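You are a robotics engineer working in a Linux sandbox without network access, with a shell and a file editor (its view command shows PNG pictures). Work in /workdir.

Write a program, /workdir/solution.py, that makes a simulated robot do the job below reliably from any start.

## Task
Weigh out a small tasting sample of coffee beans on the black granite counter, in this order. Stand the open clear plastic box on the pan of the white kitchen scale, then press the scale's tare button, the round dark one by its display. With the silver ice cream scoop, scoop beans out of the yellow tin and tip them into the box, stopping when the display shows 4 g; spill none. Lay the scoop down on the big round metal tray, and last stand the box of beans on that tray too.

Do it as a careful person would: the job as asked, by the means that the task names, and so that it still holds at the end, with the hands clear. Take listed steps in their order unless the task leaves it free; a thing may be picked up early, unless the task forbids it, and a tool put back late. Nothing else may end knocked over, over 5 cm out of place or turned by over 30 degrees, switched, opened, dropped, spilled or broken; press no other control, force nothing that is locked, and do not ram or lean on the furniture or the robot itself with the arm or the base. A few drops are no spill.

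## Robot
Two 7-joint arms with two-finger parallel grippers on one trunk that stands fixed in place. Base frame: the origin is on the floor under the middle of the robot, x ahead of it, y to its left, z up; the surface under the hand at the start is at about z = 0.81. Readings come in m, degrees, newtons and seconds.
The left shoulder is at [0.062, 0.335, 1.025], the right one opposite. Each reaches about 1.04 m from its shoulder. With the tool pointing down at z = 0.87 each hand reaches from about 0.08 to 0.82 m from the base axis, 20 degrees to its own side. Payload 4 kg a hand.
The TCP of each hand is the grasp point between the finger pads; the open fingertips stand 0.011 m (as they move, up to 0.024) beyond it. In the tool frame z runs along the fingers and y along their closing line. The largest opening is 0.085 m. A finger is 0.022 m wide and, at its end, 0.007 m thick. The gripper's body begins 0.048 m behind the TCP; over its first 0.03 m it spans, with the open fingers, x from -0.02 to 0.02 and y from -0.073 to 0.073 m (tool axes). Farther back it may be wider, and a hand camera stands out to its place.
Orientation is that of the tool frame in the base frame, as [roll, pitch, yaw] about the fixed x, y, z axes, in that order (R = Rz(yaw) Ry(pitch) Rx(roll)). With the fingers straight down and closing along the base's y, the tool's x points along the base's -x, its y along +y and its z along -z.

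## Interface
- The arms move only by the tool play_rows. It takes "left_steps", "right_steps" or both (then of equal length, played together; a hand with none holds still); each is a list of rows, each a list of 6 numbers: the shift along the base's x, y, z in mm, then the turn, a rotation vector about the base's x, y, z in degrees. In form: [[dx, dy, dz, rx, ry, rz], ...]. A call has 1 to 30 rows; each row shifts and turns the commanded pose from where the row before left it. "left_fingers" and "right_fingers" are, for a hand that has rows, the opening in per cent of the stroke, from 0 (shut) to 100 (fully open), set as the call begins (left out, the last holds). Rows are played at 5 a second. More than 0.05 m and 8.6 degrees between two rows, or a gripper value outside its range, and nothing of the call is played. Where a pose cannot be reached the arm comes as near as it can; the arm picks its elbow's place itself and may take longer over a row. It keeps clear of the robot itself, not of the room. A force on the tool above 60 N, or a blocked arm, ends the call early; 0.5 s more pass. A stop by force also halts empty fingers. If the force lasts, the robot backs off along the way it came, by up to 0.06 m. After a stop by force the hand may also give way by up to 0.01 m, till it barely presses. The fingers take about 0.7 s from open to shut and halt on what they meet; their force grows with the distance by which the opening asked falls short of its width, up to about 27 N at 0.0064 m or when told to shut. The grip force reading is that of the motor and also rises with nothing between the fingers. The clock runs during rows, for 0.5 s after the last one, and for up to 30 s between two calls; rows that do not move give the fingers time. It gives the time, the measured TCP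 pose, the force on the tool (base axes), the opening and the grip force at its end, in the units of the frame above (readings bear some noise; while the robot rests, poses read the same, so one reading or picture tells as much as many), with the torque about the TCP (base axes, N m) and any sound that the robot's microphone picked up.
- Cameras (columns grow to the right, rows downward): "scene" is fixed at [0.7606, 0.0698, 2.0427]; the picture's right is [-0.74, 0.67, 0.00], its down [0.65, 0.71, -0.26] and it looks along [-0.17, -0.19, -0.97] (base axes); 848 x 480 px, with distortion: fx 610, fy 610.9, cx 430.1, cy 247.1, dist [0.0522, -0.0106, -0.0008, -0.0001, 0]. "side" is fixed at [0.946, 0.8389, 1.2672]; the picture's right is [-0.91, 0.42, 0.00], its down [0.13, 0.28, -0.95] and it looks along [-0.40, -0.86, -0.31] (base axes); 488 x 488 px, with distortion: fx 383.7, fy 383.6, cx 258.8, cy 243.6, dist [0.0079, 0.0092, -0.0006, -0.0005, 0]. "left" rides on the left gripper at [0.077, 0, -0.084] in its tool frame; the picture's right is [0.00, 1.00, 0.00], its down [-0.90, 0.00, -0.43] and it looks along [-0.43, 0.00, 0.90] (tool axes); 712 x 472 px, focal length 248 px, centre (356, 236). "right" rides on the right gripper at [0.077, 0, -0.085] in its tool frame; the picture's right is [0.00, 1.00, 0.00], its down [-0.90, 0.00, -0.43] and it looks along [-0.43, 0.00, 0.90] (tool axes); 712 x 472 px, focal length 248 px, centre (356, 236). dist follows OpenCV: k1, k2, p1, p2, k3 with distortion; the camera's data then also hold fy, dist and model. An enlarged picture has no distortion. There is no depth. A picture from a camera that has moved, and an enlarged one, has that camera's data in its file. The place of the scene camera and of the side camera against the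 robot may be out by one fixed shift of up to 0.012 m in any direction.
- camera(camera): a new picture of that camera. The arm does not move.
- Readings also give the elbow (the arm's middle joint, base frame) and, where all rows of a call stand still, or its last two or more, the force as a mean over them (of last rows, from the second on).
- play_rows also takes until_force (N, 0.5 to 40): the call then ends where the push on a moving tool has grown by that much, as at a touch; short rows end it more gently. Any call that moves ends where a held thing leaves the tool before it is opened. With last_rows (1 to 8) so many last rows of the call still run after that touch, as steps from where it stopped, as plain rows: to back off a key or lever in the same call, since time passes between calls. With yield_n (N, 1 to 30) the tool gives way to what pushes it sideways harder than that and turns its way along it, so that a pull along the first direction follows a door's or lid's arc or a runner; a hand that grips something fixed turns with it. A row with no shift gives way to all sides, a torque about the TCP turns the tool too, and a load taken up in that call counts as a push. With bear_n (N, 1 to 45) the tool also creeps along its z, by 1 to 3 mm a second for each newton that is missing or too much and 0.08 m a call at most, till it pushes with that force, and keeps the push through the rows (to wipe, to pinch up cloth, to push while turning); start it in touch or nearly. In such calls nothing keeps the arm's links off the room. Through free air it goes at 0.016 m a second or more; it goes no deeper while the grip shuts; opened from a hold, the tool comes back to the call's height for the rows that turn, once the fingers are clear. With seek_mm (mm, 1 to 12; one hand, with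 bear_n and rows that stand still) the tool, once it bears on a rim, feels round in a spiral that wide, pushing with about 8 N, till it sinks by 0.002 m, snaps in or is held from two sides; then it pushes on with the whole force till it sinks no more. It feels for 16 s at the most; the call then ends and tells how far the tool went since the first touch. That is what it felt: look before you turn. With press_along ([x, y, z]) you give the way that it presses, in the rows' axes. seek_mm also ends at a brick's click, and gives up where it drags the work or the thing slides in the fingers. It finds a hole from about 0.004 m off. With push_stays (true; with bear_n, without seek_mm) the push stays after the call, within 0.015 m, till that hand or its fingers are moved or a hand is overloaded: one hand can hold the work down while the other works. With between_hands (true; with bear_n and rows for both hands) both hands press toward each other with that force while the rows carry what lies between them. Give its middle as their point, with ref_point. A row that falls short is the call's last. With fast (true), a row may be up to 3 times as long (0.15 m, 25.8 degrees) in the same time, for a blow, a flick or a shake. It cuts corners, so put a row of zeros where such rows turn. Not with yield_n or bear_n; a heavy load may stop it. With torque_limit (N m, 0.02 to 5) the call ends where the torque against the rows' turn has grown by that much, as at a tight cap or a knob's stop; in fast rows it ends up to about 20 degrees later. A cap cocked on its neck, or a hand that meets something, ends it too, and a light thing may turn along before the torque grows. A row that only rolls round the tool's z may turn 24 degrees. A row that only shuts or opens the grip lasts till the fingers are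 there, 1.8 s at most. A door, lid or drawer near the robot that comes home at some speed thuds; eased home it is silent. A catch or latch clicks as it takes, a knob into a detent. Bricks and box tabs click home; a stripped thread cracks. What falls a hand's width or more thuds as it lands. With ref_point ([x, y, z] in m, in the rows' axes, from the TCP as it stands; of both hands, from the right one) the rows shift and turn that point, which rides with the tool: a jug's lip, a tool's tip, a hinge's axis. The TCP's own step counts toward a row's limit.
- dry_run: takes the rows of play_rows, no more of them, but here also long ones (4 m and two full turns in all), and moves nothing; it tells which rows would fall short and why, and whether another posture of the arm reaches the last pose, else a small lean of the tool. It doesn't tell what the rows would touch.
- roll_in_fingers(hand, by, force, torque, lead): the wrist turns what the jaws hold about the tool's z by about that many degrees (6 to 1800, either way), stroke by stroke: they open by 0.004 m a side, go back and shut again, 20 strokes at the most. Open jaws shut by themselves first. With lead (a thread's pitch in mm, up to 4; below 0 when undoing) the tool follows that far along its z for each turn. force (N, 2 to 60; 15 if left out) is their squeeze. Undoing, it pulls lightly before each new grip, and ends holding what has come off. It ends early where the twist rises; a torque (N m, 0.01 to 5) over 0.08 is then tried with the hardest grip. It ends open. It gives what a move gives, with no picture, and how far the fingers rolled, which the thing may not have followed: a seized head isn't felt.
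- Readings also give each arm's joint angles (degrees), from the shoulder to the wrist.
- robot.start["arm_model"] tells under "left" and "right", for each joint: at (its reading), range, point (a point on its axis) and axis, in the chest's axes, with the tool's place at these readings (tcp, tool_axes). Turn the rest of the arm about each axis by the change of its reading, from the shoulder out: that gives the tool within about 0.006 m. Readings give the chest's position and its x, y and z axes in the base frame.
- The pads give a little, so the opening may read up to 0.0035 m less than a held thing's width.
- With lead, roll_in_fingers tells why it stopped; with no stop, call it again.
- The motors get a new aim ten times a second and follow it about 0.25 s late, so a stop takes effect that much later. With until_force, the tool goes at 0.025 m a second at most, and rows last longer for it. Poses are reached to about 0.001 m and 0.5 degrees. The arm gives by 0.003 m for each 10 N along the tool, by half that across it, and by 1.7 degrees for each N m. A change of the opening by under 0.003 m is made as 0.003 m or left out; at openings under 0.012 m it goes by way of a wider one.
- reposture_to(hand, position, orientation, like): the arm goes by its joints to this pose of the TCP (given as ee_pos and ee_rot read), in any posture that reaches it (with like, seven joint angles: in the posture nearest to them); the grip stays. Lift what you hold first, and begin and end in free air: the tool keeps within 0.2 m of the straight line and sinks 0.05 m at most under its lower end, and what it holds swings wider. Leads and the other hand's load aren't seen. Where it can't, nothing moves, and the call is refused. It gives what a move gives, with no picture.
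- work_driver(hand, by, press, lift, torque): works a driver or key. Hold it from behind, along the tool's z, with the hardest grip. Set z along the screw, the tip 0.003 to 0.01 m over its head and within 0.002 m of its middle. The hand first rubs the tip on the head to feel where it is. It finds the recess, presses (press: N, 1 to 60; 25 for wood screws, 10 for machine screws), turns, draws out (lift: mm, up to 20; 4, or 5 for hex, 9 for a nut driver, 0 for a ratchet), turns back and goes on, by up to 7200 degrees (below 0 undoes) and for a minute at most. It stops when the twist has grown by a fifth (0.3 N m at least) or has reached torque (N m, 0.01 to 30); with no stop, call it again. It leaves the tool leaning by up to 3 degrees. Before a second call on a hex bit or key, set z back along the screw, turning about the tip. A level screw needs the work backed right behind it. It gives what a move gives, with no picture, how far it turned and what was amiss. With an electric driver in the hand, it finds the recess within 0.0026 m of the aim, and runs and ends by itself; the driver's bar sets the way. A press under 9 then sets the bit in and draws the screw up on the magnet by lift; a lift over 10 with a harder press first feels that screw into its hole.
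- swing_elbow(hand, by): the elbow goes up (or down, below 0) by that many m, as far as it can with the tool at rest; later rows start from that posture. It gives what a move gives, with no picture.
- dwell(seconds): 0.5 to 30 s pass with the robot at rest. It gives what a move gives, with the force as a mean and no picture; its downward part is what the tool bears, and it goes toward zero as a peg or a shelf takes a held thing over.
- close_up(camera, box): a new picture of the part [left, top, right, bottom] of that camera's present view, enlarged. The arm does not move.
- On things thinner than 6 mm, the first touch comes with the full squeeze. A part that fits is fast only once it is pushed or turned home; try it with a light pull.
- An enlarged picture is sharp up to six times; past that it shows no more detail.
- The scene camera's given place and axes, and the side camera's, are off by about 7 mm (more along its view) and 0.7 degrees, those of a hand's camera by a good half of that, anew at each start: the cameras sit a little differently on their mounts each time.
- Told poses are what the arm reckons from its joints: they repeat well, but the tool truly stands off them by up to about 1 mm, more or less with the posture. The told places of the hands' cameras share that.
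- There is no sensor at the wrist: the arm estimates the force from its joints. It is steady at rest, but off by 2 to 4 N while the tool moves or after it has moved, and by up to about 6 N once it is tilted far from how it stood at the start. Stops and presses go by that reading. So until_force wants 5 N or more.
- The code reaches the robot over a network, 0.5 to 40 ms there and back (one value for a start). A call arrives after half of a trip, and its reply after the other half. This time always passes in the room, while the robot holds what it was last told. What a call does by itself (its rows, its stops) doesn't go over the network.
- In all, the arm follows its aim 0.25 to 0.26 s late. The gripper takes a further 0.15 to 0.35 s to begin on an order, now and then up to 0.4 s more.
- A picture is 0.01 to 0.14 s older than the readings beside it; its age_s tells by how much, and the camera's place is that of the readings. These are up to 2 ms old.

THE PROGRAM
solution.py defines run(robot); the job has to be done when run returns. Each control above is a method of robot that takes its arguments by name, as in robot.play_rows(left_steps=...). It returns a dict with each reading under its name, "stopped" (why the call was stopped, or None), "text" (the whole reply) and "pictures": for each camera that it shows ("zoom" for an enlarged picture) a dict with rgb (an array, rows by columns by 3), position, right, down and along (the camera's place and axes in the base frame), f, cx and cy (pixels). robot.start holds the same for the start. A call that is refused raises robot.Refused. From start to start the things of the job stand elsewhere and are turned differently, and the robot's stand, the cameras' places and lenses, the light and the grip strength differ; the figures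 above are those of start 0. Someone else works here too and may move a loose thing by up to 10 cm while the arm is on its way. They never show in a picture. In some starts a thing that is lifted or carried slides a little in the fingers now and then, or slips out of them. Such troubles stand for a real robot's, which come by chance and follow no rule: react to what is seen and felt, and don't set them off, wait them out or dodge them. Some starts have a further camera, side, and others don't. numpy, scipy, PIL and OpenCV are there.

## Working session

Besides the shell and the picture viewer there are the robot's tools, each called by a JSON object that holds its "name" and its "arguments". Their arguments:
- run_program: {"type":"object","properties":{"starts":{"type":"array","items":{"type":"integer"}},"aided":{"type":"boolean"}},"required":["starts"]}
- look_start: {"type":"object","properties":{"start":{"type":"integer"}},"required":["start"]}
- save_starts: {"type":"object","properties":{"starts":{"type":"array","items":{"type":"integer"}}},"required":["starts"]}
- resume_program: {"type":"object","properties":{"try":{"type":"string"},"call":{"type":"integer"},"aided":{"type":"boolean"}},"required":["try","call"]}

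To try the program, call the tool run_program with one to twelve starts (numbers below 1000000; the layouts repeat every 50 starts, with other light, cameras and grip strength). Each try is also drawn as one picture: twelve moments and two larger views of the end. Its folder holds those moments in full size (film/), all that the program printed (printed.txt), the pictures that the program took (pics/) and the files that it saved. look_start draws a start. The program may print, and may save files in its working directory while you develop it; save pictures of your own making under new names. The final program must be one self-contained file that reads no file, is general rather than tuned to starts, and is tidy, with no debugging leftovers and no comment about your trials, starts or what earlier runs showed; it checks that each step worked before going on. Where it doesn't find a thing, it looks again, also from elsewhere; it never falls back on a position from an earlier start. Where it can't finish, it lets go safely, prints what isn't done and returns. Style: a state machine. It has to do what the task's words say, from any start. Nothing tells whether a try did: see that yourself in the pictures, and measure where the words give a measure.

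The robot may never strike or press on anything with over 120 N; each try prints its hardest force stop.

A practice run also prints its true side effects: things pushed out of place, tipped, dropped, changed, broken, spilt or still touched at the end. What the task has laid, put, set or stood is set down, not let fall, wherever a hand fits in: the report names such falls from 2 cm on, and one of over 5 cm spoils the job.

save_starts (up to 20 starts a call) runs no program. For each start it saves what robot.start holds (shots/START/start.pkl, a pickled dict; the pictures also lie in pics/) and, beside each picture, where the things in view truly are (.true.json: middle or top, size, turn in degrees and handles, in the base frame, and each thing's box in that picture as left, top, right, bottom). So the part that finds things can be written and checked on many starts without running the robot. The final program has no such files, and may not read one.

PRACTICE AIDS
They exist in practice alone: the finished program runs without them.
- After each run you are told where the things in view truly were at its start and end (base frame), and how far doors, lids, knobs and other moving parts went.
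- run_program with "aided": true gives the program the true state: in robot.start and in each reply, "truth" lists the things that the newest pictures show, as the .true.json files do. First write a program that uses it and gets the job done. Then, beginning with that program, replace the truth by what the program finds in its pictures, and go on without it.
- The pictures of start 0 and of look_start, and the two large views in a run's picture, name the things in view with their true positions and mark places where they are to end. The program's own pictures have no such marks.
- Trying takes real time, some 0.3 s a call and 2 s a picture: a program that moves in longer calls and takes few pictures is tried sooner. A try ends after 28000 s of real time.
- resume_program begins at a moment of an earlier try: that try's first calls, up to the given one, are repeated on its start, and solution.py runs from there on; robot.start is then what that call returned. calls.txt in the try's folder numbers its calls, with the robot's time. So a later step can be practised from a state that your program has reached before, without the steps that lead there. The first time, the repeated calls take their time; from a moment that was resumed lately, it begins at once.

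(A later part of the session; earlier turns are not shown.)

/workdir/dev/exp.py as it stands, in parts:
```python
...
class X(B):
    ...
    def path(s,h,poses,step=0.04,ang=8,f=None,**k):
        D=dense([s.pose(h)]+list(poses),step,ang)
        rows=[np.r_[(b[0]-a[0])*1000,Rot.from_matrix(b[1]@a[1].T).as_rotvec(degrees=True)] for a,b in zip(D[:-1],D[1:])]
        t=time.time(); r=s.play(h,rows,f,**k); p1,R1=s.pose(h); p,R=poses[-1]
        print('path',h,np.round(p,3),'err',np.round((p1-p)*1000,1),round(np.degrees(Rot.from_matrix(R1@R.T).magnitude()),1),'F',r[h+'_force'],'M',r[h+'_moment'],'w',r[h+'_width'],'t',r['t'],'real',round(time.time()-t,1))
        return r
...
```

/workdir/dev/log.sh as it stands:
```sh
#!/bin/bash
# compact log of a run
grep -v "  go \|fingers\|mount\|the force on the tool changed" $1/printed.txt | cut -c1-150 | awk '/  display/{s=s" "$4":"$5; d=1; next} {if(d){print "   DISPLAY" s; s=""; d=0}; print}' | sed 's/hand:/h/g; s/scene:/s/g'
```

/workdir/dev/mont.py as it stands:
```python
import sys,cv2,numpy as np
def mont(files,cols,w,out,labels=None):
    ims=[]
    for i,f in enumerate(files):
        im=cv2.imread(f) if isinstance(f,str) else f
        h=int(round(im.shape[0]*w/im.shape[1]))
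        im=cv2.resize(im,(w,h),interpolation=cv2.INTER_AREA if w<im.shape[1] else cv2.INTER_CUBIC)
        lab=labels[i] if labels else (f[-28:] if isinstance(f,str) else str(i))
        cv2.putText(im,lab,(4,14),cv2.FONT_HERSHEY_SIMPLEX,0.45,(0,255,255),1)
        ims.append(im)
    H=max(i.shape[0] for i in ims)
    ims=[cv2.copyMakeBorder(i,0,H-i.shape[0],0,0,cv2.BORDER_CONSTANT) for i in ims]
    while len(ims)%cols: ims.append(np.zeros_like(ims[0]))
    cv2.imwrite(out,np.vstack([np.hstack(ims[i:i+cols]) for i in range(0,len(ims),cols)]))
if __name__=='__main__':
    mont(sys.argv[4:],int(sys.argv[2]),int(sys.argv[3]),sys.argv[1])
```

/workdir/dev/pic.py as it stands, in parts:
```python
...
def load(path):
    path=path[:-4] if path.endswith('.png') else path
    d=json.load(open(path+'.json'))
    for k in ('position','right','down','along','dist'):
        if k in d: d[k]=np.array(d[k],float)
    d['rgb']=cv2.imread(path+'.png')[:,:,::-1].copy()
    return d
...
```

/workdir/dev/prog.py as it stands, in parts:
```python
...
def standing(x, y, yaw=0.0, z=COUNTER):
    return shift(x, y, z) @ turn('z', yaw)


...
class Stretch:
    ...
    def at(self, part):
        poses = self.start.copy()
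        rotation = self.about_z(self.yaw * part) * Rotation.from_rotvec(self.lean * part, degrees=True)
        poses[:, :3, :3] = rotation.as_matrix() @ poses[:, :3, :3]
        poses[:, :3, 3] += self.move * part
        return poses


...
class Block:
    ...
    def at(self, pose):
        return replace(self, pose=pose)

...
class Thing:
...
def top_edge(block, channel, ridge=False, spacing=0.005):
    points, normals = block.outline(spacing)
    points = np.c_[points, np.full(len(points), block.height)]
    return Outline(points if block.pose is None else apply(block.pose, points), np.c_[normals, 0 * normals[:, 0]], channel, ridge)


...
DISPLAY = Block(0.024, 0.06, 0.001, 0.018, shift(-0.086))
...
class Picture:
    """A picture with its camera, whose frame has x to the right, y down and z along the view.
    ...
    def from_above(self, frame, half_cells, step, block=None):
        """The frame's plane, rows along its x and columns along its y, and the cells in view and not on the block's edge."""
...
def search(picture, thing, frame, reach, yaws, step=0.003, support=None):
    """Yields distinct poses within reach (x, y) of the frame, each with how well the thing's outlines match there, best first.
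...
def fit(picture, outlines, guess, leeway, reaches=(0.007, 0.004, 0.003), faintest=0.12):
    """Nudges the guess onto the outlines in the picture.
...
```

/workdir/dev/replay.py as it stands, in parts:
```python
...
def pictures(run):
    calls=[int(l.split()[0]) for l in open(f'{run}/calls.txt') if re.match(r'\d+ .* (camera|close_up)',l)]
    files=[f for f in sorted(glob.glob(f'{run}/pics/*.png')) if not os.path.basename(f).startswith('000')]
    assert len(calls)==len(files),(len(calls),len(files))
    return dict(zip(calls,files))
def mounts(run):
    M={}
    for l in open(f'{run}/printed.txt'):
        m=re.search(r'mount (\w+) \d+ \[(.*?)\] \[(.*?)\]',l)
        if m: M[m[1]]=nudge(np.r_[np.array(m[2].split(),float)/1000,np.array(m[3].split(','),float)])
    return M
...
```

{"name": "run_program", "arguments": {"starts": [313,363,57,75], "aided": true}}

```text
start 313: the program ran to its end; ended at 238 s after 147 calls; force stops 0; side effects: none; picture: runs/016_start313/film.png
truly, at the start (base frame, m): food box middle [0.498, -0.069, 0.84], turned 177.0 degrees; kitchen scale pan top [0.638, 0.094, 0.828], turned -90.0 degrees; kitchen scale tare button middle [0.534, 0.039, 0.829], slid to -0.0 (shut 0.0, open 0.002); ice cream scoop middle [0.709, 0.317, 0.823], turned 21.0 degrees; coffee bean tin middle [0.459, 0.279, 0.852], turned 180.0 degrees; serving tray middle [0.875, -0.297, 0.819], turned 44.0 degrees; lid middle [0.48, -0.306, 0.818], turned -90.0 degrees; kitchen scale middle [0.62, 0.094, 0.819], turned -90.0 degrees
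truly, at the end (base frame, m): food box middle [0.916, -0.292, 0.844], turned 61.0 degrees; kitchen scale pan top [0.638, 0.094, 0.828], turned -90.0 degrees; kitchen scale tare button middle [0.534, 0.039, 0.829], slid to -0.0 (shut 0.0, open 0.002); ice cream scoop middle [0.788, -0.324, 0.827], turned -59.0 degrees; coffee bean tin middle [0.449, 0.277, 0.852], turned -170.0 degrees; serving tray middle [0.875, -0.297, 0.819], turned 44.0 degrees
truly, parts that move: kitchen scale tare button slides from 0 (shut) to 2 (open) mm: -0 at the start, -0 to 1.4 on the way, -0 at the end; counter linen top drawer slides from 0 (shut) to 424 (open) mm: 0 at the start, 0 to 0 on the way, 0 at the end
  2  92  41 104 -25]
[114 181s]   go left [386 206 960] off 0.4 mm 0.2 w 26.7 q [ 45   9  16 116  12  53 -81]
[115 186s]   go left [386 321 983] off 1.4 mm 0.4 w 26.7 q [-57  33 -11 124 -53  77  16] FORECAST OFF [-34  -3 -48  -1   6 -22 -15]
[117 190s]   go left [368 331 960] off 0.6 mm 0.5 w 26.7 q [-30   0 -21 126 -11  44  46]
[118 190s]   grip lean 44.9 [-63.3  -3.9  30.8] err [3.  2.2 2.6]
[118 190s]   spot tin hand (0.451 0.280 -0) err [2.5 2.8] yaw 0.0
[119 191s]   go left [ 368  331 1035] off 0.9 mm 0.3 w 26.7 q [-35  -6 -24 115 -12  61  46]
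[119 191s] STATE check_weight cpu 21.2
[120 191s]   display scene 4
[122 192s]   display scene 4
[124 194s]   display scene 4
[124 194s] STATE lay_scoop cpu 21.4
[125 194s]   spot tray fixed (0.874 -0.297 -0) err [-1.3  0.2] yaw 0.0
[126 195s]   go left [ 367  331 1035] off 0.0 mm 0.0 w 26.7 q [-35  -6 -24 115 -12  61  46]
[127 202s]   go left [ 753 -268  943] off 0.5 mm 0.3 w 26.7 q [ 28  71 -36  27  15  41  26]
[128 202s]   spot tray hand (0.879 -0.298 -0) err [ 4.2 -1.4] yaw 0.0
[129 207s]   feel left short 10.8 [-4.1, 1.1, 10.1]
[130 208s]   fingers left 60 w 51.2
[132 210s]   go left [ 755 -269  898] off 0.4 mm 0.1 w 51.2 q [ 27  73 -36  31  14  35  27]
[133 214s]   go left [ 280  710 1070] off 0.8 mm 0.4 w 51.2 q [-47  18  19  81  -6  82  36]
[134 214s]   spot scoop fixed (0.782 -0.326 -63) err [-5.7 -2.5] yaw -4.0
[134 214s] STATE return_tin cpu 23.2
[134 214s] STATE box_to_tray cpu 23.2
[135 220s]   go right [605  94 931] off 0.4 mm 0.1 w 34.0 q [ -1  58 -62  72  32  45  44]
[136 220s]   spot box hand (0.645 0.099 90) err [-1.6  2.5] yaw 0.1
[137 221s]   go right [603  98 921] off 0.6 mm 0.2 w 34.0 q [ -1  59 -61  73  32  43  43]
[138 224s]   feel right short 0.5 [0.6, 1.1, 0.8]
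[139 225s]   fingers right 0 w 7.3
[140 226s]   go right [604  99 897] off 0.5 mm 0.0 w 7.3 q [ -1  61 -60  74  34  41  42]
[141 231s]   go right [ 883 -267  897] off 0.2 mm 0.3 w 7.3 q [-13  76 -58  20  29  69  63]
[142 231s]   spot tray hand (0.875 -0.296 -0) err [0.4 1. ] yaw 0.0
[143 233s]   feel right short 2.3 [-1.1, 0.7, 3.5]
[144 234s]   fingers right 40 w 34.0
[145 235s]   go right [ 883 -267  915] off 0.8 mm 0.1 w 34.0 q [-12  75 -57  18  28  71  63]
[145 235s] STATE finish cpu 24.5
[146 238s]   go right [ 280 -710 1070] off 0.2 mm 0.4 w 34.0 q [-86  22 -39  80  14  83  17]
[147 238s]   spot tray fixed (0.874 -0.297 -0) err [-1.2  0.2] yaw 0.0
[147 238s]   spot box fixed (0.914 -0.290 60) err [-2.4  2.2] yaw -1.0
Done.

start 363: the program ran to its end; ended at 276 s after 165 calls; force stops 0; side effects: none; picture: runs/016_start363/film.png
truly, at the start (base frame, m): food box middle [0.498, -0.069, 0.84], turned 177.0 degrees; kitchen scale pan top [0.638, 0.094, 0.828], turned -90.0 degrees; kitchen scale tare button middle [0.534, 0.039, 0.829], slid to -0.0 (shut 0.0, open 0.002); ice cream scoop middle [0.709, 0.317, 0.823], turned 21.0 degrees; coffee bean tin middle [0.459, 0.279, 0.852], turned 180.0 degrees; serving tray middle [0.875, -0.297, 0.819], turned 44.0 degrees; lid middle [0.48, -0.306, 0.818], turned -90.0 degrees; kitchen scale middle [0.62, 0.094, 0.819], turned -90.0 degrees
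truly, at the end (base frame, m): food box middle [0.877, -0.22, 0.844], turned 20.0 degrees; kitchen scale pan top [0.638, 0.094, 0.828], turned -90.0 degrees; kitchen scale tare button middle [0.534, 0.039, 0.829], slid to -0.0 (shut 0.0, open 0.002); ice cream scoop middle [0.78, -0.318, 0.827], turned -60.0 degrees; coffee bean tin middle [0.457, 0.278, 0.852], turned 180.0 degrees; serving tray middle [0.875, -0.297, 0.819], turned 44.0 degrees
truly, parts that move: kitchen scale tare button slides from 0 (shut) to 2 (open) mm: -0 at the start, -0 to 1.5 on the way, -0 at the end
[131 212s]   go left [382 203 961] off 1.2 mm 0.2 w 26.8 q [ 60  51   5  94  40 102 -24]
[133 216s]   go left [383 203 962] off 0.9 mm 0.5 w 26.8 q [ 52   8  20 117  15  52 -86]
[134 221s]   go left [383 321 984] off 1.1 mm 0.4 w 26.8 q [-29  31  28 126 -58  92  27] FORECAST OFF [-12  -5 -18   0   1 -10  -6]
[136 225s]   go left [365 330 962] off 1.8 mm 0.5 w 26.8 q [  5  -3  14 129 -13  43  48]
[137 225s]   grip lean 51.8 [-57.1  -0.1  25.3] err [ 0.2 -0.9  1.5]
[137 225s]   spot tin hand (0.456 0.278 0) err [-1.4  0.2] yaw 0.0
[138 227s]   go left [ 366  329 1035] off 1.6 mm 0.4 w 26.8 q [  9  -9  16 119  -8  58  40]
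[138 227s] STATE check_weight cpu 24.2
[139 227s]   display scene 4
[141 228s]   display scene 4
[143 229s]   display scene 4
[143 229s] STATE lay_scoop cpu 24.3
[144 229s]   spot tray fixed (0.872 -0.298 -0) err [-3.3 -0.5] yaw 0.0
[145 231s]   go left [ 366  329 1034] off 0.0 mm 0.0 w 26.8 q [  9  -8  16 119  -8  58  40]
[146 237s]   go left [ 751 -269  945] off 1.2 mm 0.2 w 26.8 q [ 33  67  -7  29 -20  41  37]
[147 237s]   spot tray hand (0.874 -0.297 -0) err [-0.9 -0.2] yaw 0.0
[148 242s]   feel left short 4.1 [-1.8, 0.6, 4.9]
[149 244s]   fingers left 60 w 51.1
[150 245s]   go left [ 752 -268  891] off 3.7 mm 0.2 w 51.1 q [ 32  70  -9  34 -20  34  40]
[152 251s]   reposture left [-60.6  17.7  -0.9  80.7   0.3  81.6  29.5] [-62.   17.8  -2.7  80.6   0.8  81.6  29.3]
[153 251s]   spot scoop fixed (0.786 -0.313 -54) err [5.7 5.5] yaw 6.0
[153 251s] STATE return_tin cpu 26.2
[153 251s] STATE box_to_tray cpu 26.2
[154 257s]   go right [605  94 931] off 1.4 mm 0.4 w 34.0 q [ 29  46  -7  62 -10  56  63]
[155 257s]   spot box hand (0.645 0.096 90) err [-0.1 -1.9] yaw 0.9
[156 260s]   feel right short 1.5 [1.6, 0.2, 2.7]
[157 261s]   fingers right 0 w 7.2
[158 263s]   go right [604  95 897] off 1.0 mm 0.0 w 7.2 q [ 30  48  -6  66 -11  50  64]
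[159 268s]   go right [ 862 -182  897] off 0.7 mm 0.3 w 7.2 q [ 15  68  18  22 -14  70  13]
[160 268s]   spot tray hand (0.878 -0.296 -0) err [3.2 1.1] yaw 0.0
[161 270s]   feel right short 1.9 [2.0, -1.7, 2.5]
[162 272s]   fingers right 40 w 34.0
[163 273s]   go right [ 862 -182  914] off 0.7 mm 0.1 w 34.0 q [ 14  69  18  16 -14  75  11]
[163 273s] STATE finish cpu 27.5
[164 276s]   go right [ 280 -710 1070] off 0.8 mm 0.3 w 34.0 q [-31  20  43  82 -14  83  44]
[165 276s]   spot tray fixed (0.872 -0.298 -0) err [-3.2 -0.5] yaw 0.0
[165 276s]   spot box fixed (0.876 -0.217 20) err [-0.5  3. ] yaw 0.0
Done.

start 57: the program ran to its end; ended at 339 s after 218 calls; force stops 0; side effects: none; picture: runs/016_start57/film.png
truly, at the start (base frame, m): food box middle [0.415, -0.045, 0.84], turned 12.0 degrees; kitchen scale pan top [0.694, 0.1, 0.828], turned -90.0 degrees; kitchen scale tare button middle [0.59, 0.045, 0.829], slid to -0.0 (shut 0.0, open 0.002); ice cream scoop middle [0.531, 0.305, 0.823], turned -175.0 degrees; coffee bean tin middle [0.904, 0.313, 0.852], turned -92.0 degrees; serving tray middle [0.877, -0.344, 0.819], turned -80.0 degrees; kitchen scale middle [0.676, 0.1, 0.819], turned -90.0 degrees; lid middle [0.536, -0.3, 0.818], turned -90.0 degrees
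truly, at the end (base frame, m): food box middle [0.895, -0.281, 0.844], turned 40.0 degrees; kitchen scale pan top [0.694, 0.1, 0.828], turned -90.0 degrees; kitchen scale tare button middle [0.59, 0.045, 0.829], slid to -0.0 (shut 0.0, open 0.002); ice cream scoop middle [0.78, -0.366, 0.827], turned -60.0 degrees; coffee bean tin middle [0.904, 0.316, 0.852], turned -82.0 degrees; serving tray middle [0.877, -0.344, 0.819], turned -80.0 degrees
truly, parts that move: kitchen scale tare button slides from 0 (shut) to 2 (open) mm: -0 at the start, -0 to 1.5 on the way, -0 at the end; counter linen top drawer slides from 0 (shut) to 424 (open) mm: 0 at the start, 0 to 0 on the way, 0 at the end; counter linen middle drawer slides from 0 (shut) to 424 (open) mm: 0 at the start, 0 to 0 on the way, 0 at the end
cene 4
[184 275s]   display scene 4
[186 276s]   display scene 4
[186 276s] STATE lay_scoop cpu 27.3
[187 276s]   spot tray fixed (0.874 -0.345 0) err [-2.9 -1.3] yaw 0.0
[188 277s]   go left [ 543  499 1030] off 0.0 mm 0.1 w 26.9 q [-73  54 -91  82  40  75  35]
[190 286s]   go left [ 752 -317  934] off 1.3 mm 0.1 w 26.9 q [ 23  80 -68  35  57  26  10]
[191 286s]   spot tray hand (0.876 -0.345 0) err [-0.6 -0.7] yaw 0.0
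[192 290s]   feel left short 2.3 [-2.2, -3.0, 4.0]
[193 292s]   fingers left 60 w 51.1
[194 292s]   go left [ 751 -317  884] off 0.5 mm 0.0 w 51.1 q [ 23  83 -66  37  59  21   8]
[195 297s]   go left [ 280  710 1070] off 0.5 mm 0.4 w 51.1 q [-66  18  -8  80   3  82  28] FORECAST OFF [ 24  -6  38   0 -15  -2  13]
[196 297s]   spot scoop fixed (0.790 -0.363 -63) err [10.4  2.8] yaw -3.0
[196 297s] STATE return_tin cpu 29.1
[197 301s]   go left [616 467 935] off 1.5 mm 0.5 w 30.1 q [-37  27 -24 109   0  12  19]
[198 301s]   spot tin hand (0.616 0.423 0) err [-1.1 -0.7] yaw 0.0
[199 304s]   feel left short 0.6 [-1.3, 0.1, -1.1]
[200 305s]   fingers left 0 w 8.8
[201 306s]   go left [616 467 901] off 0.4 mm 0.1 w 8.8 q [-36  31 -23 111   1   7  19]
[202 309s]   go left [903 356 901] off 0.4 mm 0.5 w 8.8 q [-3 60 -3 45  1 40  3]
[203 311s]   feel left short 4.6 [-0.6, 0.2, 2.5]
[204 313s]   fingers left 35 w 30.1
[205 314s]   go left [903 356 935] off 3.5 mm 0.0 w 30.1 q [-3 58 -2 43  1 44  2]
[205 314s] STATE box_to_tray cpu 29.4
[206 317s]   go left [ 280  710 1070] off 0.1 mm 0.2 w 30.1 q [-52  18  12  81  -4  81  34]
[207 321s]   go right [662 100 931] off 1.2 mm 0.1 w 34.3 q [ 18  59 -39  44  23  66  50]
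[208 321s]   spot box hand (0.706 0.102 90) err [2.8 1.9] yaw -0.3
[209 324s]   feel right short 0.9 [0.7, 1.0, 1.2]
[210 326s]   fingers right 0 w 7.3
[211 327s]   go right [664 102 897] off 0.8 mm 0.1 w 7.3 q [ 17  62 -40  46  25  63  49]
[212 331s]   go right [ 869 -248  897] off 0.9 mm 0.3 w 7.3 q [  0  70 -26  20  20  71  33]
[213 331s]   spot tray hand (0.878 -0.342 0) err [0.8 2.5] yaw 0.0
[214 333s]   feel right short 2.3 [-0.5, 0.4, 4.0]
[215 335s]   fingers right 40 w 33.9
[216 336s]   go right [ 870 -248  915] off 1.5 mm 0.0 w 33.9 q [  1  71 -26  13  19  77  35]
[216 336s] STATE finish cpu 30.8
[217 339s]   go right [ 280 -710 1070] off 0.9 mm 0.5 w 33.9 q [-68  18 -12  80   3  82  27]
[218 339s]   spot tray fixed (0.874 -0.345 0) err [-3.  -1.3] yaw 0.0
[218 339s]   spot box fixed (0.892 -0.281 40) err [-3.2 -0.3] yaw 0.0
Done.

start 75: the program ran to its end; ended at 249 s after 151 calls; force stops 0; side effects: none; picture: runs/016_start75/film.png
truly, at the start (base frame, m): food box middle [0.609, -0.248, 0.84], turned 40.0 degrees; kitchen scale pan top [0.784, -0.05, 0.828], turned -90.0 degrees; kitchen scale tare button middle [0.68, -0.105, 0.829], slid to -0.0 (shut 0.0, open 0.002); ice cream scoop middle [0.616, 0.501, 0.823], turned 29.0 degrees; coffee bean tin middle [0.559, 0.157, 0.852], turned 158.0 degrees; serving tray middle [0.926, -0.38, 0.819], turned -90.0 degrees; lid middle [0.626, -0.45, 0.818], turned -90.0 degrees; kitchen scale middle [0.766, -0.05, 0.819], turned -90.0 degrees
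truly, at the end (base frame, m): food box middle [0.945, -0.316, 0.844], turned 40.0 degrees; kitchen scale pan top [0.784, -0.05, 0.828], turned -90.0 degrees; kitchen scale tare button middle [0.68, -0.105, 0.829], slid to -0.0 (shut 0.0, open 0.002); ice cream scoop middle [0.832, -0.403, 0.827], turned -60.0 degrees; coffee bean tin middle [0.545, 0.159, 0.852], turned 155.0 degrees; serving tray middle [0.926, -0.38, 0.819], turned -90.0 degrees
truly, parts that move: kitchen scale tare button slides from 0 (shut) to 2 (open) mm: -0 at the start, -0 to 1.5 on the way, -0 at the end
923 -0.380 -0) err [-2.6 -0.3] yaw 0.0
[124 201s]   spot box fixed (0.791 -0.048 90) err [-1.   0.6] yaw 0.1
[124 201s]   spot tin fixed (0.545 0.160 0) err [0.2 0.9] yaw 0.0
[124 201s]   spot scoop fixed (0.499 -0.117 -61) err [-0.3 -2.5] yaw -0.3
[124 201s]   spot lid fixed (0.625 -0.447 90) err [-0.9  2.5] yaw 0.0
[124 201s] STATE lay_scoop cpu 23.2
[125 201s]   spot tray fixed (0.923 -0.380 -0) err [-2.7 -0.3] yaw 0.0
[126 209s]   go right [480 -81 887] off 1.1 mm 0.2 w 51.2 q [  31   41  -24   88   41   71 -132] FORECAST OFF [ 7 -3 13  0 -7 -5  6]
[127 209s]   spot scoop hand (0.498 -0.111 -61) err [-1.1  3. ] yaw -0.3
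[128 210s]   go right [479 -76 877] off 1.6 mm 0.2 w 51.2 q [  32   42  -23   89   41   69 -133]
[129 212s]   feel right short 1.0 [1.6, 1.8, 0.8]
[130 214s]   fingers right 0 w 26.8
[131 215s]   go right [480 -75 871] off 0.9 mm 0.1 w 26.8 q [  32   42  -24   89   42   69 -134]
[132 219s]   go right [ 810 -365  871] off 1.4 mm 0.3 w 26.8 q [  1  66 -20  35  44  75 -78]
[133 219s]   spot tray hand NOT SEEN
[134 221s]   feel right short 2.5 [2.4, 1.3, 5.2]
[135 222s]   fingers right 60 w 50.8
[136 223s]   go right [ 810 -364  889] off 0.6 mm 0.1 w 50.8 q [  2  65 -20  33  42  77 -76]
[137 227s]   go right [ 280 -710 1070] off 0.5 mm 0.5 w 51.2 q [-88  23 -43  80  16  84  15]
[138 227s]   spot scoop fixed (0.827 -0.397 -60) err [-5.4  6. ] yaw 0.0
[138 227s] STATE return_tin cpu 25.8
[138 227s] STATE box_to_tray cpu 25.8
[139 232s]   go right [751 -48 931] off 1.1 mm 0.5 w 34.1 q [ -7  70 -67  41  31  69  68]
[140 232s]   spot box hand (0.789 -0.046 90) err [-3.   2.6] yaw 0.1
[141 234s]   go right [747 -46 921] off 0.4 mm 0.2 w 34.1 q [ -7  70 -66  43  31  67  68]
[142 236s]   feel right short 0.9 [0.3, 2.2, 0.4]
[143 237s]   fingers right 0 w 7.2
[144 238s]   go right [746 -47 897] off 0.7 mm 0.1 w 7.2 q [ -8  72 -67  46  33  64  67]
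[145 242s]   go right [ 920 -283  897] off 0.8 mm 0.4 w 7.2 q [-12  74 -53  27  35  56  38]
[146 242s]   spot tray hand (0.926 -0.379 -0) err [0.3 1.5] yaw 0.0
[147 244s]   feel right short 1.5 [3.7, -0.6, 3.2]
[148 245s]   fingers right 40 w 34.1
[149 246s]   go right [ 920 -284  916] off 1.1 mm 0.1 w 34.1 q [-11  74 -52  22  33  61  40]
[149 246s] STATE finish cpu 27.1
[150 249s]   go right [ 280 -710 1070] off 0.5 mm 0.2 w 34.1 q [-86  22 -40  80  15  83  17]
[151 249s]   spot tray fixed (0.923 -0.380 -0) err [-2.6 -0.4] yaw 0.0
[151 249s]   spot box fixed (0.944 -0.315 40) err [-1.1  1.2] yaw 0.0
Done.
```

```bash
cd /workdir; for n in 313 363 57 75; do echo == $n; dev/log.sh runs/016_start$n | grep -v "spot [a-z]* fixed\|spot tin hand\|spot scale hand (\|feel [a-z]* short [0-5]\.\|reposture" | cut -c1-200; done
```

```text
== 313
[0 0s] STATE survey cpu 0.5
[9 19s]   spot mug hand (0.815 0.560 0) err [15. 31.] yaw 0.0
[24 50s]   scale [-0.6  0.5] rms [0.21, 3.34, 0.25, 2.34, 0.12, 0.14, 0.34]
[26 60s] STATE box_to_scale cpu 11.5
[28 65s]   spot box hand (0.499 -0.069 177) err [ 0.7 -0.4] yaw 0.1
   DISPLAY sNone
   DISPLAY h80
[40 82s] STATE tare cpu 14.6
   DISPLAY s80 s0
[48 93s] STATE fetch_tin cpu 15.9
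[48 93s] STATE take_scoop cpu 16.1
[51 102s]   spot scoop hand (0.709 0.318 21) err [-0.2  0.8] yaw -0.3
[54 108s] STATE dig cpu 16.9
[59 115s]   grip lean 48.7 [-54.5  -1.6  21.2] err [-0.4  1.2  3.2]
[62 120s]   grip lean 50.1 [-56.4  -1.1  19.6] err [0.8 2.4 1.1]
[65 126s]   grip lean 47.1 [-53.7  -1.3  20.8] err [-0.   0.1  3.6]
[65 126s] STATE pour cpu 17.7
[68 132s]   spot box hand (0.647 0.097 90) err [0.4 0.5] yaw 0.1
   DISPLAY s0 s0 s0 s0 s0 s0 s2 s2 s2 s3 s3 s3 s3 s3 s3 s4 s4 s4 s4
[107 167s] STATE empty_scoop cpu 20.5
[111 174s]   grip lean 47.5 [-54.   -1.2  20.2] err [0.4 1.2 4.4]
[118 190s]   grip lean 44.9 [-63.3  -3.9  30.8] err [3.  2.2 2.6]
[119 191s] STATE check_weight cpu 21.2
   DISPLAY s4 s4 s4
[124 194s] STATE lay_scoop cpu 21.4
[128 202s]   spot tray hand (0.879 -0.298 -0) err [ 4.2 -1.4] yaw 0.0
[129 207s]   feel left short 10.8 [-4.1, 1.1, 10.1]
[134 214s] STATE return_tin cpu 23.2
[134 214s] STATE box_to_tray cpu 23.2
[136 220s]   spot box hand (0.645 0.099 90) err [-1.6  2.5] yaw 0.1
[142 231s]   spot tray hand (0.875 -0.296 -0) err [0.4 1. ] yaw 0.0
[145 235s] STATE finish cpu 24.5
Done.
== 363
[0 0s] STATE survey cpu 0.7
[5 16s]   spot mug hand (0.820 0.565 0) err [20. 36.] yaw 0.0
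[20 47s]   scale [-1.1  0.1] rms [0.21, 0.23, 0.21, 0.24, 0.73, 1.0, 1.2]
[22 55s] STATE box_to_scale cpu 10.9
[24 60s]   spot box hand (0.502 -0.068 177) err [4.1 0.9] yaw -0.0
   DISPLAY sNone
   DISPLAY h80
[38 78s] STATE tare cpu 14.0
   DISPLAY s80 s0
[46 89s] STATE fetch_tin cpu 15.2
[46 89s] STATE take_scoop cpu 15.4
[49 98s]   spot scoop hand (0.707 0.317 21) err [-2.1  0.5] yaw -0.3
[51 103s] STATE dig cpu 16.3
[56 111s]   grip lean 48.5 [-56.6   0.1  22. ] err [-0.1  0.3  1.9]
[59 116s]   grip lean 49.5 [-56.4  -0.3  19.7] err [0.8 2.2 3.1]
[62 122s]   grip lean 48.1 [-56.1  -0.3  20.8] err [0.2 0.8 3.1]
[62 122s] STATE pour cpu 17.0
[65 128s]   spot box hand (0.647 0.100 90) err [0.9 2.1] yaw -0.1
   DISPLAY s7 sNone
   DISPLAY h0
[74 145s] STATE dig cpu 20.6
[78 152s]   grip lean 51.0 [-57.2  -0.2  20.8] err [0.1 1.5 2.8]
[81 156s]   grip NOT SEEN
[84 163s]   grip lean 49.9 [-56.7  -0.8  20.9] err [0.  0.8 2.6]
[84 163s] STATE pour cpu 21.3
[87 168s]   spot box hand (0.647 0.098 90) err [1.9 0.1] yaw 0.9
   DISPLAY s0 s0 s0 s0 s0 s0 s0 s0 s0 s0 s2 s3 s3 s3 s3 s4 s4 s4 s4
[126 202s] STATE empty_scoop cpu 23.5
[130 208s]   grip lean 50.1 [-56.7  -0.8  20.8] err [-0.   1.4  2.6]
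[137 225s]   grip lean 51.8 [-57.1  -0.1  25.3] err [ 0.2 -0.9  1.5]
[138 227s] STATE check_weight cpu 24.2
   DISPLAY s4 s4 s4
[143 229s] STATE lay_scoop cpu 24.3
[147 237s]   spot tray hand (0.874 -0.297 -0) err [-0.9 -0.2] yaw 0.0
[153 251s] STATE return_tin cpu 26.2
[153 251s] STATE box_to_tray cpu 26.2
[155 257s]   spot box hand (0.645 0.096 90) err [-0.1 -1.9] yaw 0.9
[160 268s]   spot tray hand (0.878 -0.296 -0) err [3.2 1.1] yaw 0.0
[163 273s] STATE finish cpu 27.5
Done.
== 57
[0 0s] STATE survey cpu 0.5
[5 17s]   spot mug hand (0.865 0.560 0) err [ 9. 25.] yaw 0.0
[20 47s]   scale [-0.2  0.1] rms [0.09, 0.26, 0.25, 0.34, 0.62, 0.63, 0.79]
[22 55s] STATE box_to_scale cpu 10.5
[24 60s]   spot box hand (0.415 -0.045 12) err [-0.2 -0.3] yaw -0.2
   DISPLAY sNone
   DISPLAY h80
[36 78s] STATE tare cpu 13.7
   DISPLAY h80 h0
[44 88s] STATE fetch_tin cpu 14.9
[51 105s]   feel left short 6.2 [-1.0, -1.3, 0.3]
[53 107s] STATE take_scoop cpu 17.8
[53 107s] STATE turn_scoop cpu 17.9
[55 112s]   spot scoop hand (0.531 0.304 -176) err [ 0.5 -1.2] yaw -1.0
[62 131s] STATE take_scoop cpu 19.6
[64 133s]   spot scoop hand (0.506 0.176 -80) err [0.2 2. ] yaw -0.1
[66 137s] STATE dig cpu 20.4
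[71 144s]   grip lean 59.4 [-56.7   1.2  22.1] err [ 0.2 -1.4  0.5]
[74 149s]   grip lean 60.1 [-56.6   1.3  20.6] err [-0.2 -2.1  1.5]
[77 156s]   grip lean 59.8 [-56.1   1.1  20.8] err [ 0.2 -1.3  2.6]
[77 156s] STATE pour cpu 21.2
[80 161s]   spot box hand (0.706 0.100 90) err [ 2.8 -0.1] yaw -0.3
   DISPLAY h0 h0 h0 h0 h0 h2 h2 s2 s2 s2 s3 s3 s3 s3 s3 s3 s3 s3 s3 s3 s3
[123 198s] STATE dig cpu 23.6
[127 205s]   grip lean 59.3 [-56.5   1.6  22.7] err [-0.4 -1.4  1. ]
[130 209s]   grip lean 60.3 [-57.2   0.9  20.4] err [ 0.9 -2.2  1.2]
[133 216s]   grip lean 59.7 [-56.4   1.4  21.1] err [ 0.  -0.9  1.5]
[133 216s] STATE pour cpu 24.3
[136 221s]   spot box hand (0.706 0.100 90) err [ 2.8 -0.1] yaw -0.3
   DISPLAY s3 s3 s3 s3 s3 s3 s3 s3 s3 s3 s3 s3 s4 s4 s4 s4
[169 249s] STATE empty_scoop cpu 26.5
[173 256s]   grip lean 59.8 [-56.6   1.5  21.6] err [-0.1 -0.9  1.2]
[180 272s]   grip lean 59.3 [-57.1   1.2  22.5] err [-0.5 -1.5  1. ]
[181 273s] STATE check_weight cpu 27.2
   DISPLAY s4 s4 s4
[186 276s] STATE lay_scoop cpu 27.3
[191 286s]   spot tray hand (0.876 -0.345 0) err [-0.6 -0.7] yaw 0.0
[196 297s] STATE return_tin cpu 29.1
[205 314s] STATE box_to_tray cpu 29.4
[208 321s]   spot box hand (0.706 0.102 90) err [2.8 1.9] yaw -0.3
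[213 331s]   spot tray hand (0.878 -0.342 0) err [0.8 2.5] yaw 0.0
[216 336s] STATE finish cpu 30.8
Done.
== 75
[0 0s] STATE survey cpu 0.6
[17 42s]   scale [-1.   1.6] rms [0.23, 2.02, 0.57, 1.87, 0.15, 0.26, 0.24]
[19 48s] STATE box_to_scale cpu 9.7
[21 53s]   spot box hand (0.608 -0.247 40) err [-1.   1.3] yaw 0.2
   DISPLAY s80
[30 66s] STATE tare cpu 11.1
   DISPLAY s80 s0
[38 75s] STATE fetch_tin cpu 12.3
[38 75s] STATE take_scoop cpu 12.5
[38 75s] STATE turn_scoop cpu 12.6
[41 83s]   spot scoop hand (0.613 0.501 28) err [-2.8  0.2] yaw -0.6
[49 99s] STATE take_scoop cpu 14.1
[51 101s]   spot scoop hand (0.683 0.421 -61) err [1.2 2.8] yaw -1.0
[54 106s] STATE dig cpu 15.0
[59 114s]   grip lean 59.4 [-56.8  -0.7  22.6] err [0.9 0.6 0.9]
[62 118s]   grip lean 62.1 [-56.3  -0.7  22.8] err [1.8 0.2 0.6]
[65 124s]   grip lean 61.9 [-55.9  -1.   22.3] err [ 1.8 -0.   1.8]
[65 124s] STATE pour cpu 15.7
[68 130s]   spot box hand (0.795 -0.046 90) err [2.  2.6] yaw 0.1
   DISPLAY sNone
   DISPLAY h0 h0 h0 h0 h0 h0 h2 h2 h2 h3 h4 h4 h4 h4
[101 163s] STATE empty_scoop cpu 19.2
[105 169s]   grip lean 63.6 [-56.7  -1.1  24.5] err [1.7 0.3 0.1]
[112 187s]   grip lean 72.8 [-60.6  -1.1  25.7] err [ 1.7  0.6 -0.9]
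[113 189s] STATE check_weight cpu 20.0
   DISPLAY s4 s4 s4
[118 191s] STATE lay_scoop cpu 20.1
[121 196s]   stopped stopped in row 15 (left hand): the held thing left the tool; the commanded pose is now the
lay_scoop: the scoop slipped out of the left hand
[122 198s] STATE recover cpu 21.3
[124 201s] STATE lay_scoop cpu 23.2
[127 209s]   spot scoop hand (0.498 -0.111 -61) err [-1.1  3. ] yaw -0.3
[133 219s]   spot tray hand NOT SEEN
[138 227s] STATE return_tin cpu 25.8
[138 227s] STATE box_to_tray cpu 25.8
[140 232s]   spot box hand (0.789 -0.046 90) err [-3.   2.6] yaw 0.1
[146 242s]   spot tray hand (0.926 -0.379 -0) err [0.3 1.5] yaw 0.0
[149 246s] STATE finish cpu 27.1
Done.
```

```bash
cd /workdir; sed -n '/^\[6[5-9]/p;/^\[7[0-3]/p' runs/016_start363/printed.txt | cut -c1-140; sed -n '/^\[11[89]/p;/^\[12[0-2]/p' runs/016_start75/printed.txt | cut -c1-160; python - <<'E'
import sys; sys.path.insert(0,'/workdir/dev')
from replay import *
from mont import mont
P=pictures('runs/016_start363'); F=[P[c] for c in sorted(P) if 66<=c<=73 and 'zoom' in P[c]]+[P[81]]
P=pictures('runs/016_start75'); F+=[P[124],P[133]]
mont(F,3,520,'/tmp/m.png')
E
```

```text
[65 128s]   spot box hand (0.647 0.100 90) err [0.9 2.1] yaw -0.1
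[66 130s]   go left [561  19 951] off 1.1 mm 0.3 w 26.8 q [ 48  40  19  69   0  68 -69]
[67 130s]   display scene 7
[68 131s]   go left [561  19 951] off 0.6 mm 0.4 w 26.8 q [ 48  40  19  69   0  68 -68]
[69 131s]   display scene None
[70 139s]   go right [432  60 931] off 1.0 mm 0.3 w 0.0 q [ 49  30 -24 110  77  50 -94] FORECAST OFF [ 118   90   69    1  140   14 -121]
[71 139s]   spot scale hand (0.621 0.095 -0) err [1.4 0.7] yaw -0.3
[72 139s]   display hand 0
[73 144s]   go right [ 280 -710 1070] off 0.7 mm 0.1 w 0.0 q [-28  21  48  82 -16  84  46]
[118 191s]   display scene 4
[118 191s] STATE lay_scoop cpu 20.1
[119 191s]   spot tray fixed (0.923 -0.380 -0) err [-2.6 -0.4] yaw 0.0
[120 193s]   go left [ 470  212 1050] off 0.0 mm 0.0 w 26.8 q [-26   0 -34 113 -16  41  31]
[121 196s]   stopped stopped in row 15 (left hand): the held thing left the tool; the commanded pose is now the
[122 198s]   go left [ 505 -330  965] off 184.9 mm 22.8 w 0.0 q [  6  36 -46 101  -3   8  37] FORECAST OFF [-11 -29  13  31 -11 -11 -16]
[122 198s] STATE recover cpu 21.3
```

View /tmp/m.png

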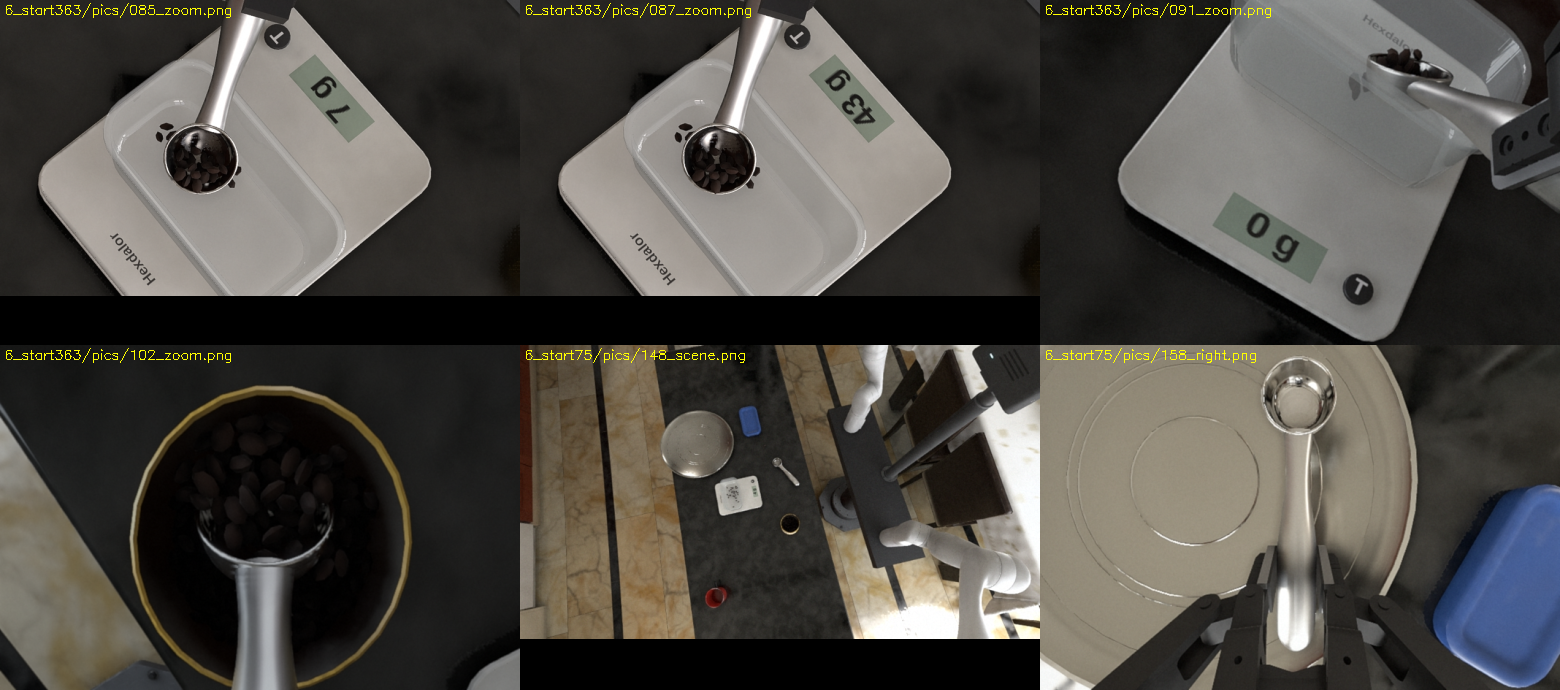

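```bash
cd /workdir; cat > /tmp/t.py <<'E'
import sys; sys.path.insert(0,'/workdir/dev')
from replay import *
from mont import mont
ims=[]
def show(f,cam,M,scale,op=None):
    picture=Picture(load(f),op,M[cam]); scale_pose=standing(*scale)
    window = Thing('display', DISPLAY, 360, [top_edge(DISPLAY.at(None), 'dark', spacing=0.003)])
    guess, _ = next(search(picture, window, scale_pose @ DISPLAY.pose, (0.015, 0.015), [0], 0.0015))
    pose, share, _ = fit(picture, window.outlines, guess, [0.003, 0.003, 0.003, 0, 0, 1], (0.003, 0.002))
    rgb, _ = picture.from_above(pose @ standing(0, 0, 180, DISPLAY.height), (44, 112), 0.00025)
    grey = cv2.GaussianBlur(rgb.mean(-1), (0, 0), 1)
    _, labels, boxes, _ = cv2.connectedComponentsWithStats(np.uint8(grey < np.percentile(grey, [2, 70]).mean()))
    print(f[-24:],'%.2f'%share,boxes[1:].tolist()); ims.append(np.uint8(rgb[...,::-1]))
run='runs/016_start363'; M=mounts(run); P=pictures(run)
for c in (67,69,143,44): 
    if c in P: show(P[c],'scene',M,(0.62,0.094,0))
run='runs/015_start16'; M=mounts(run); P=pictures(run)
for c in (39,135,214): show(P[c],'scene',M,(0.62,-0.143,0))
run='runs/016_start57'; M=mounts(run); P=pictures(run)
for c in (213,218): show(P[c],P[c][:-4].split('_')[-1],M,(0.676,0.1,0))
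run='runs/016_start75'; M=mounts(run); P=pictures(run)
for c in (146,): show(P[c],P[c][:-4].split('_')[-1],M,(0.766,-0.05,0))
mont(ims,4,300,'/tmp/m.png')
E
python /tmp/t.py
```

```text
art363/pics/085_zoom.png 1.00 [[52, 4, 42, 61, 1035], [124, 18, 45, 66, 1810]]
art363/pics/087_zoom.png 1.00 [[27, 5, 92, 61, 2709], [150, 19, 43, 64, 1767]]
art363/pics/170_zoom.png 1.00 [[49, 4, 48, 61, 1440], [124, 18, 45, 66, 1861]]
art363/pics/055_zoom.png 1.00 [[29, 5, 42, 61, 1501], [77, 5, 41, 61, 1388], [150, 19, 43, 64, 1747]]
tart16/pics/050_zoom.png 1.00 [[28, 5, 43, 61, 1540], [77, 5, 41, 61, 1428], [150, 19, 43, 64, 1702]]Traceback (most recent call last):
  File "/tmp/t.py", line 18, in <module>
    for c in (39,135,214): show(P[c],'scene',M,(0.62,-0.143,0))
                                ~^^^
KeyError: 135
```

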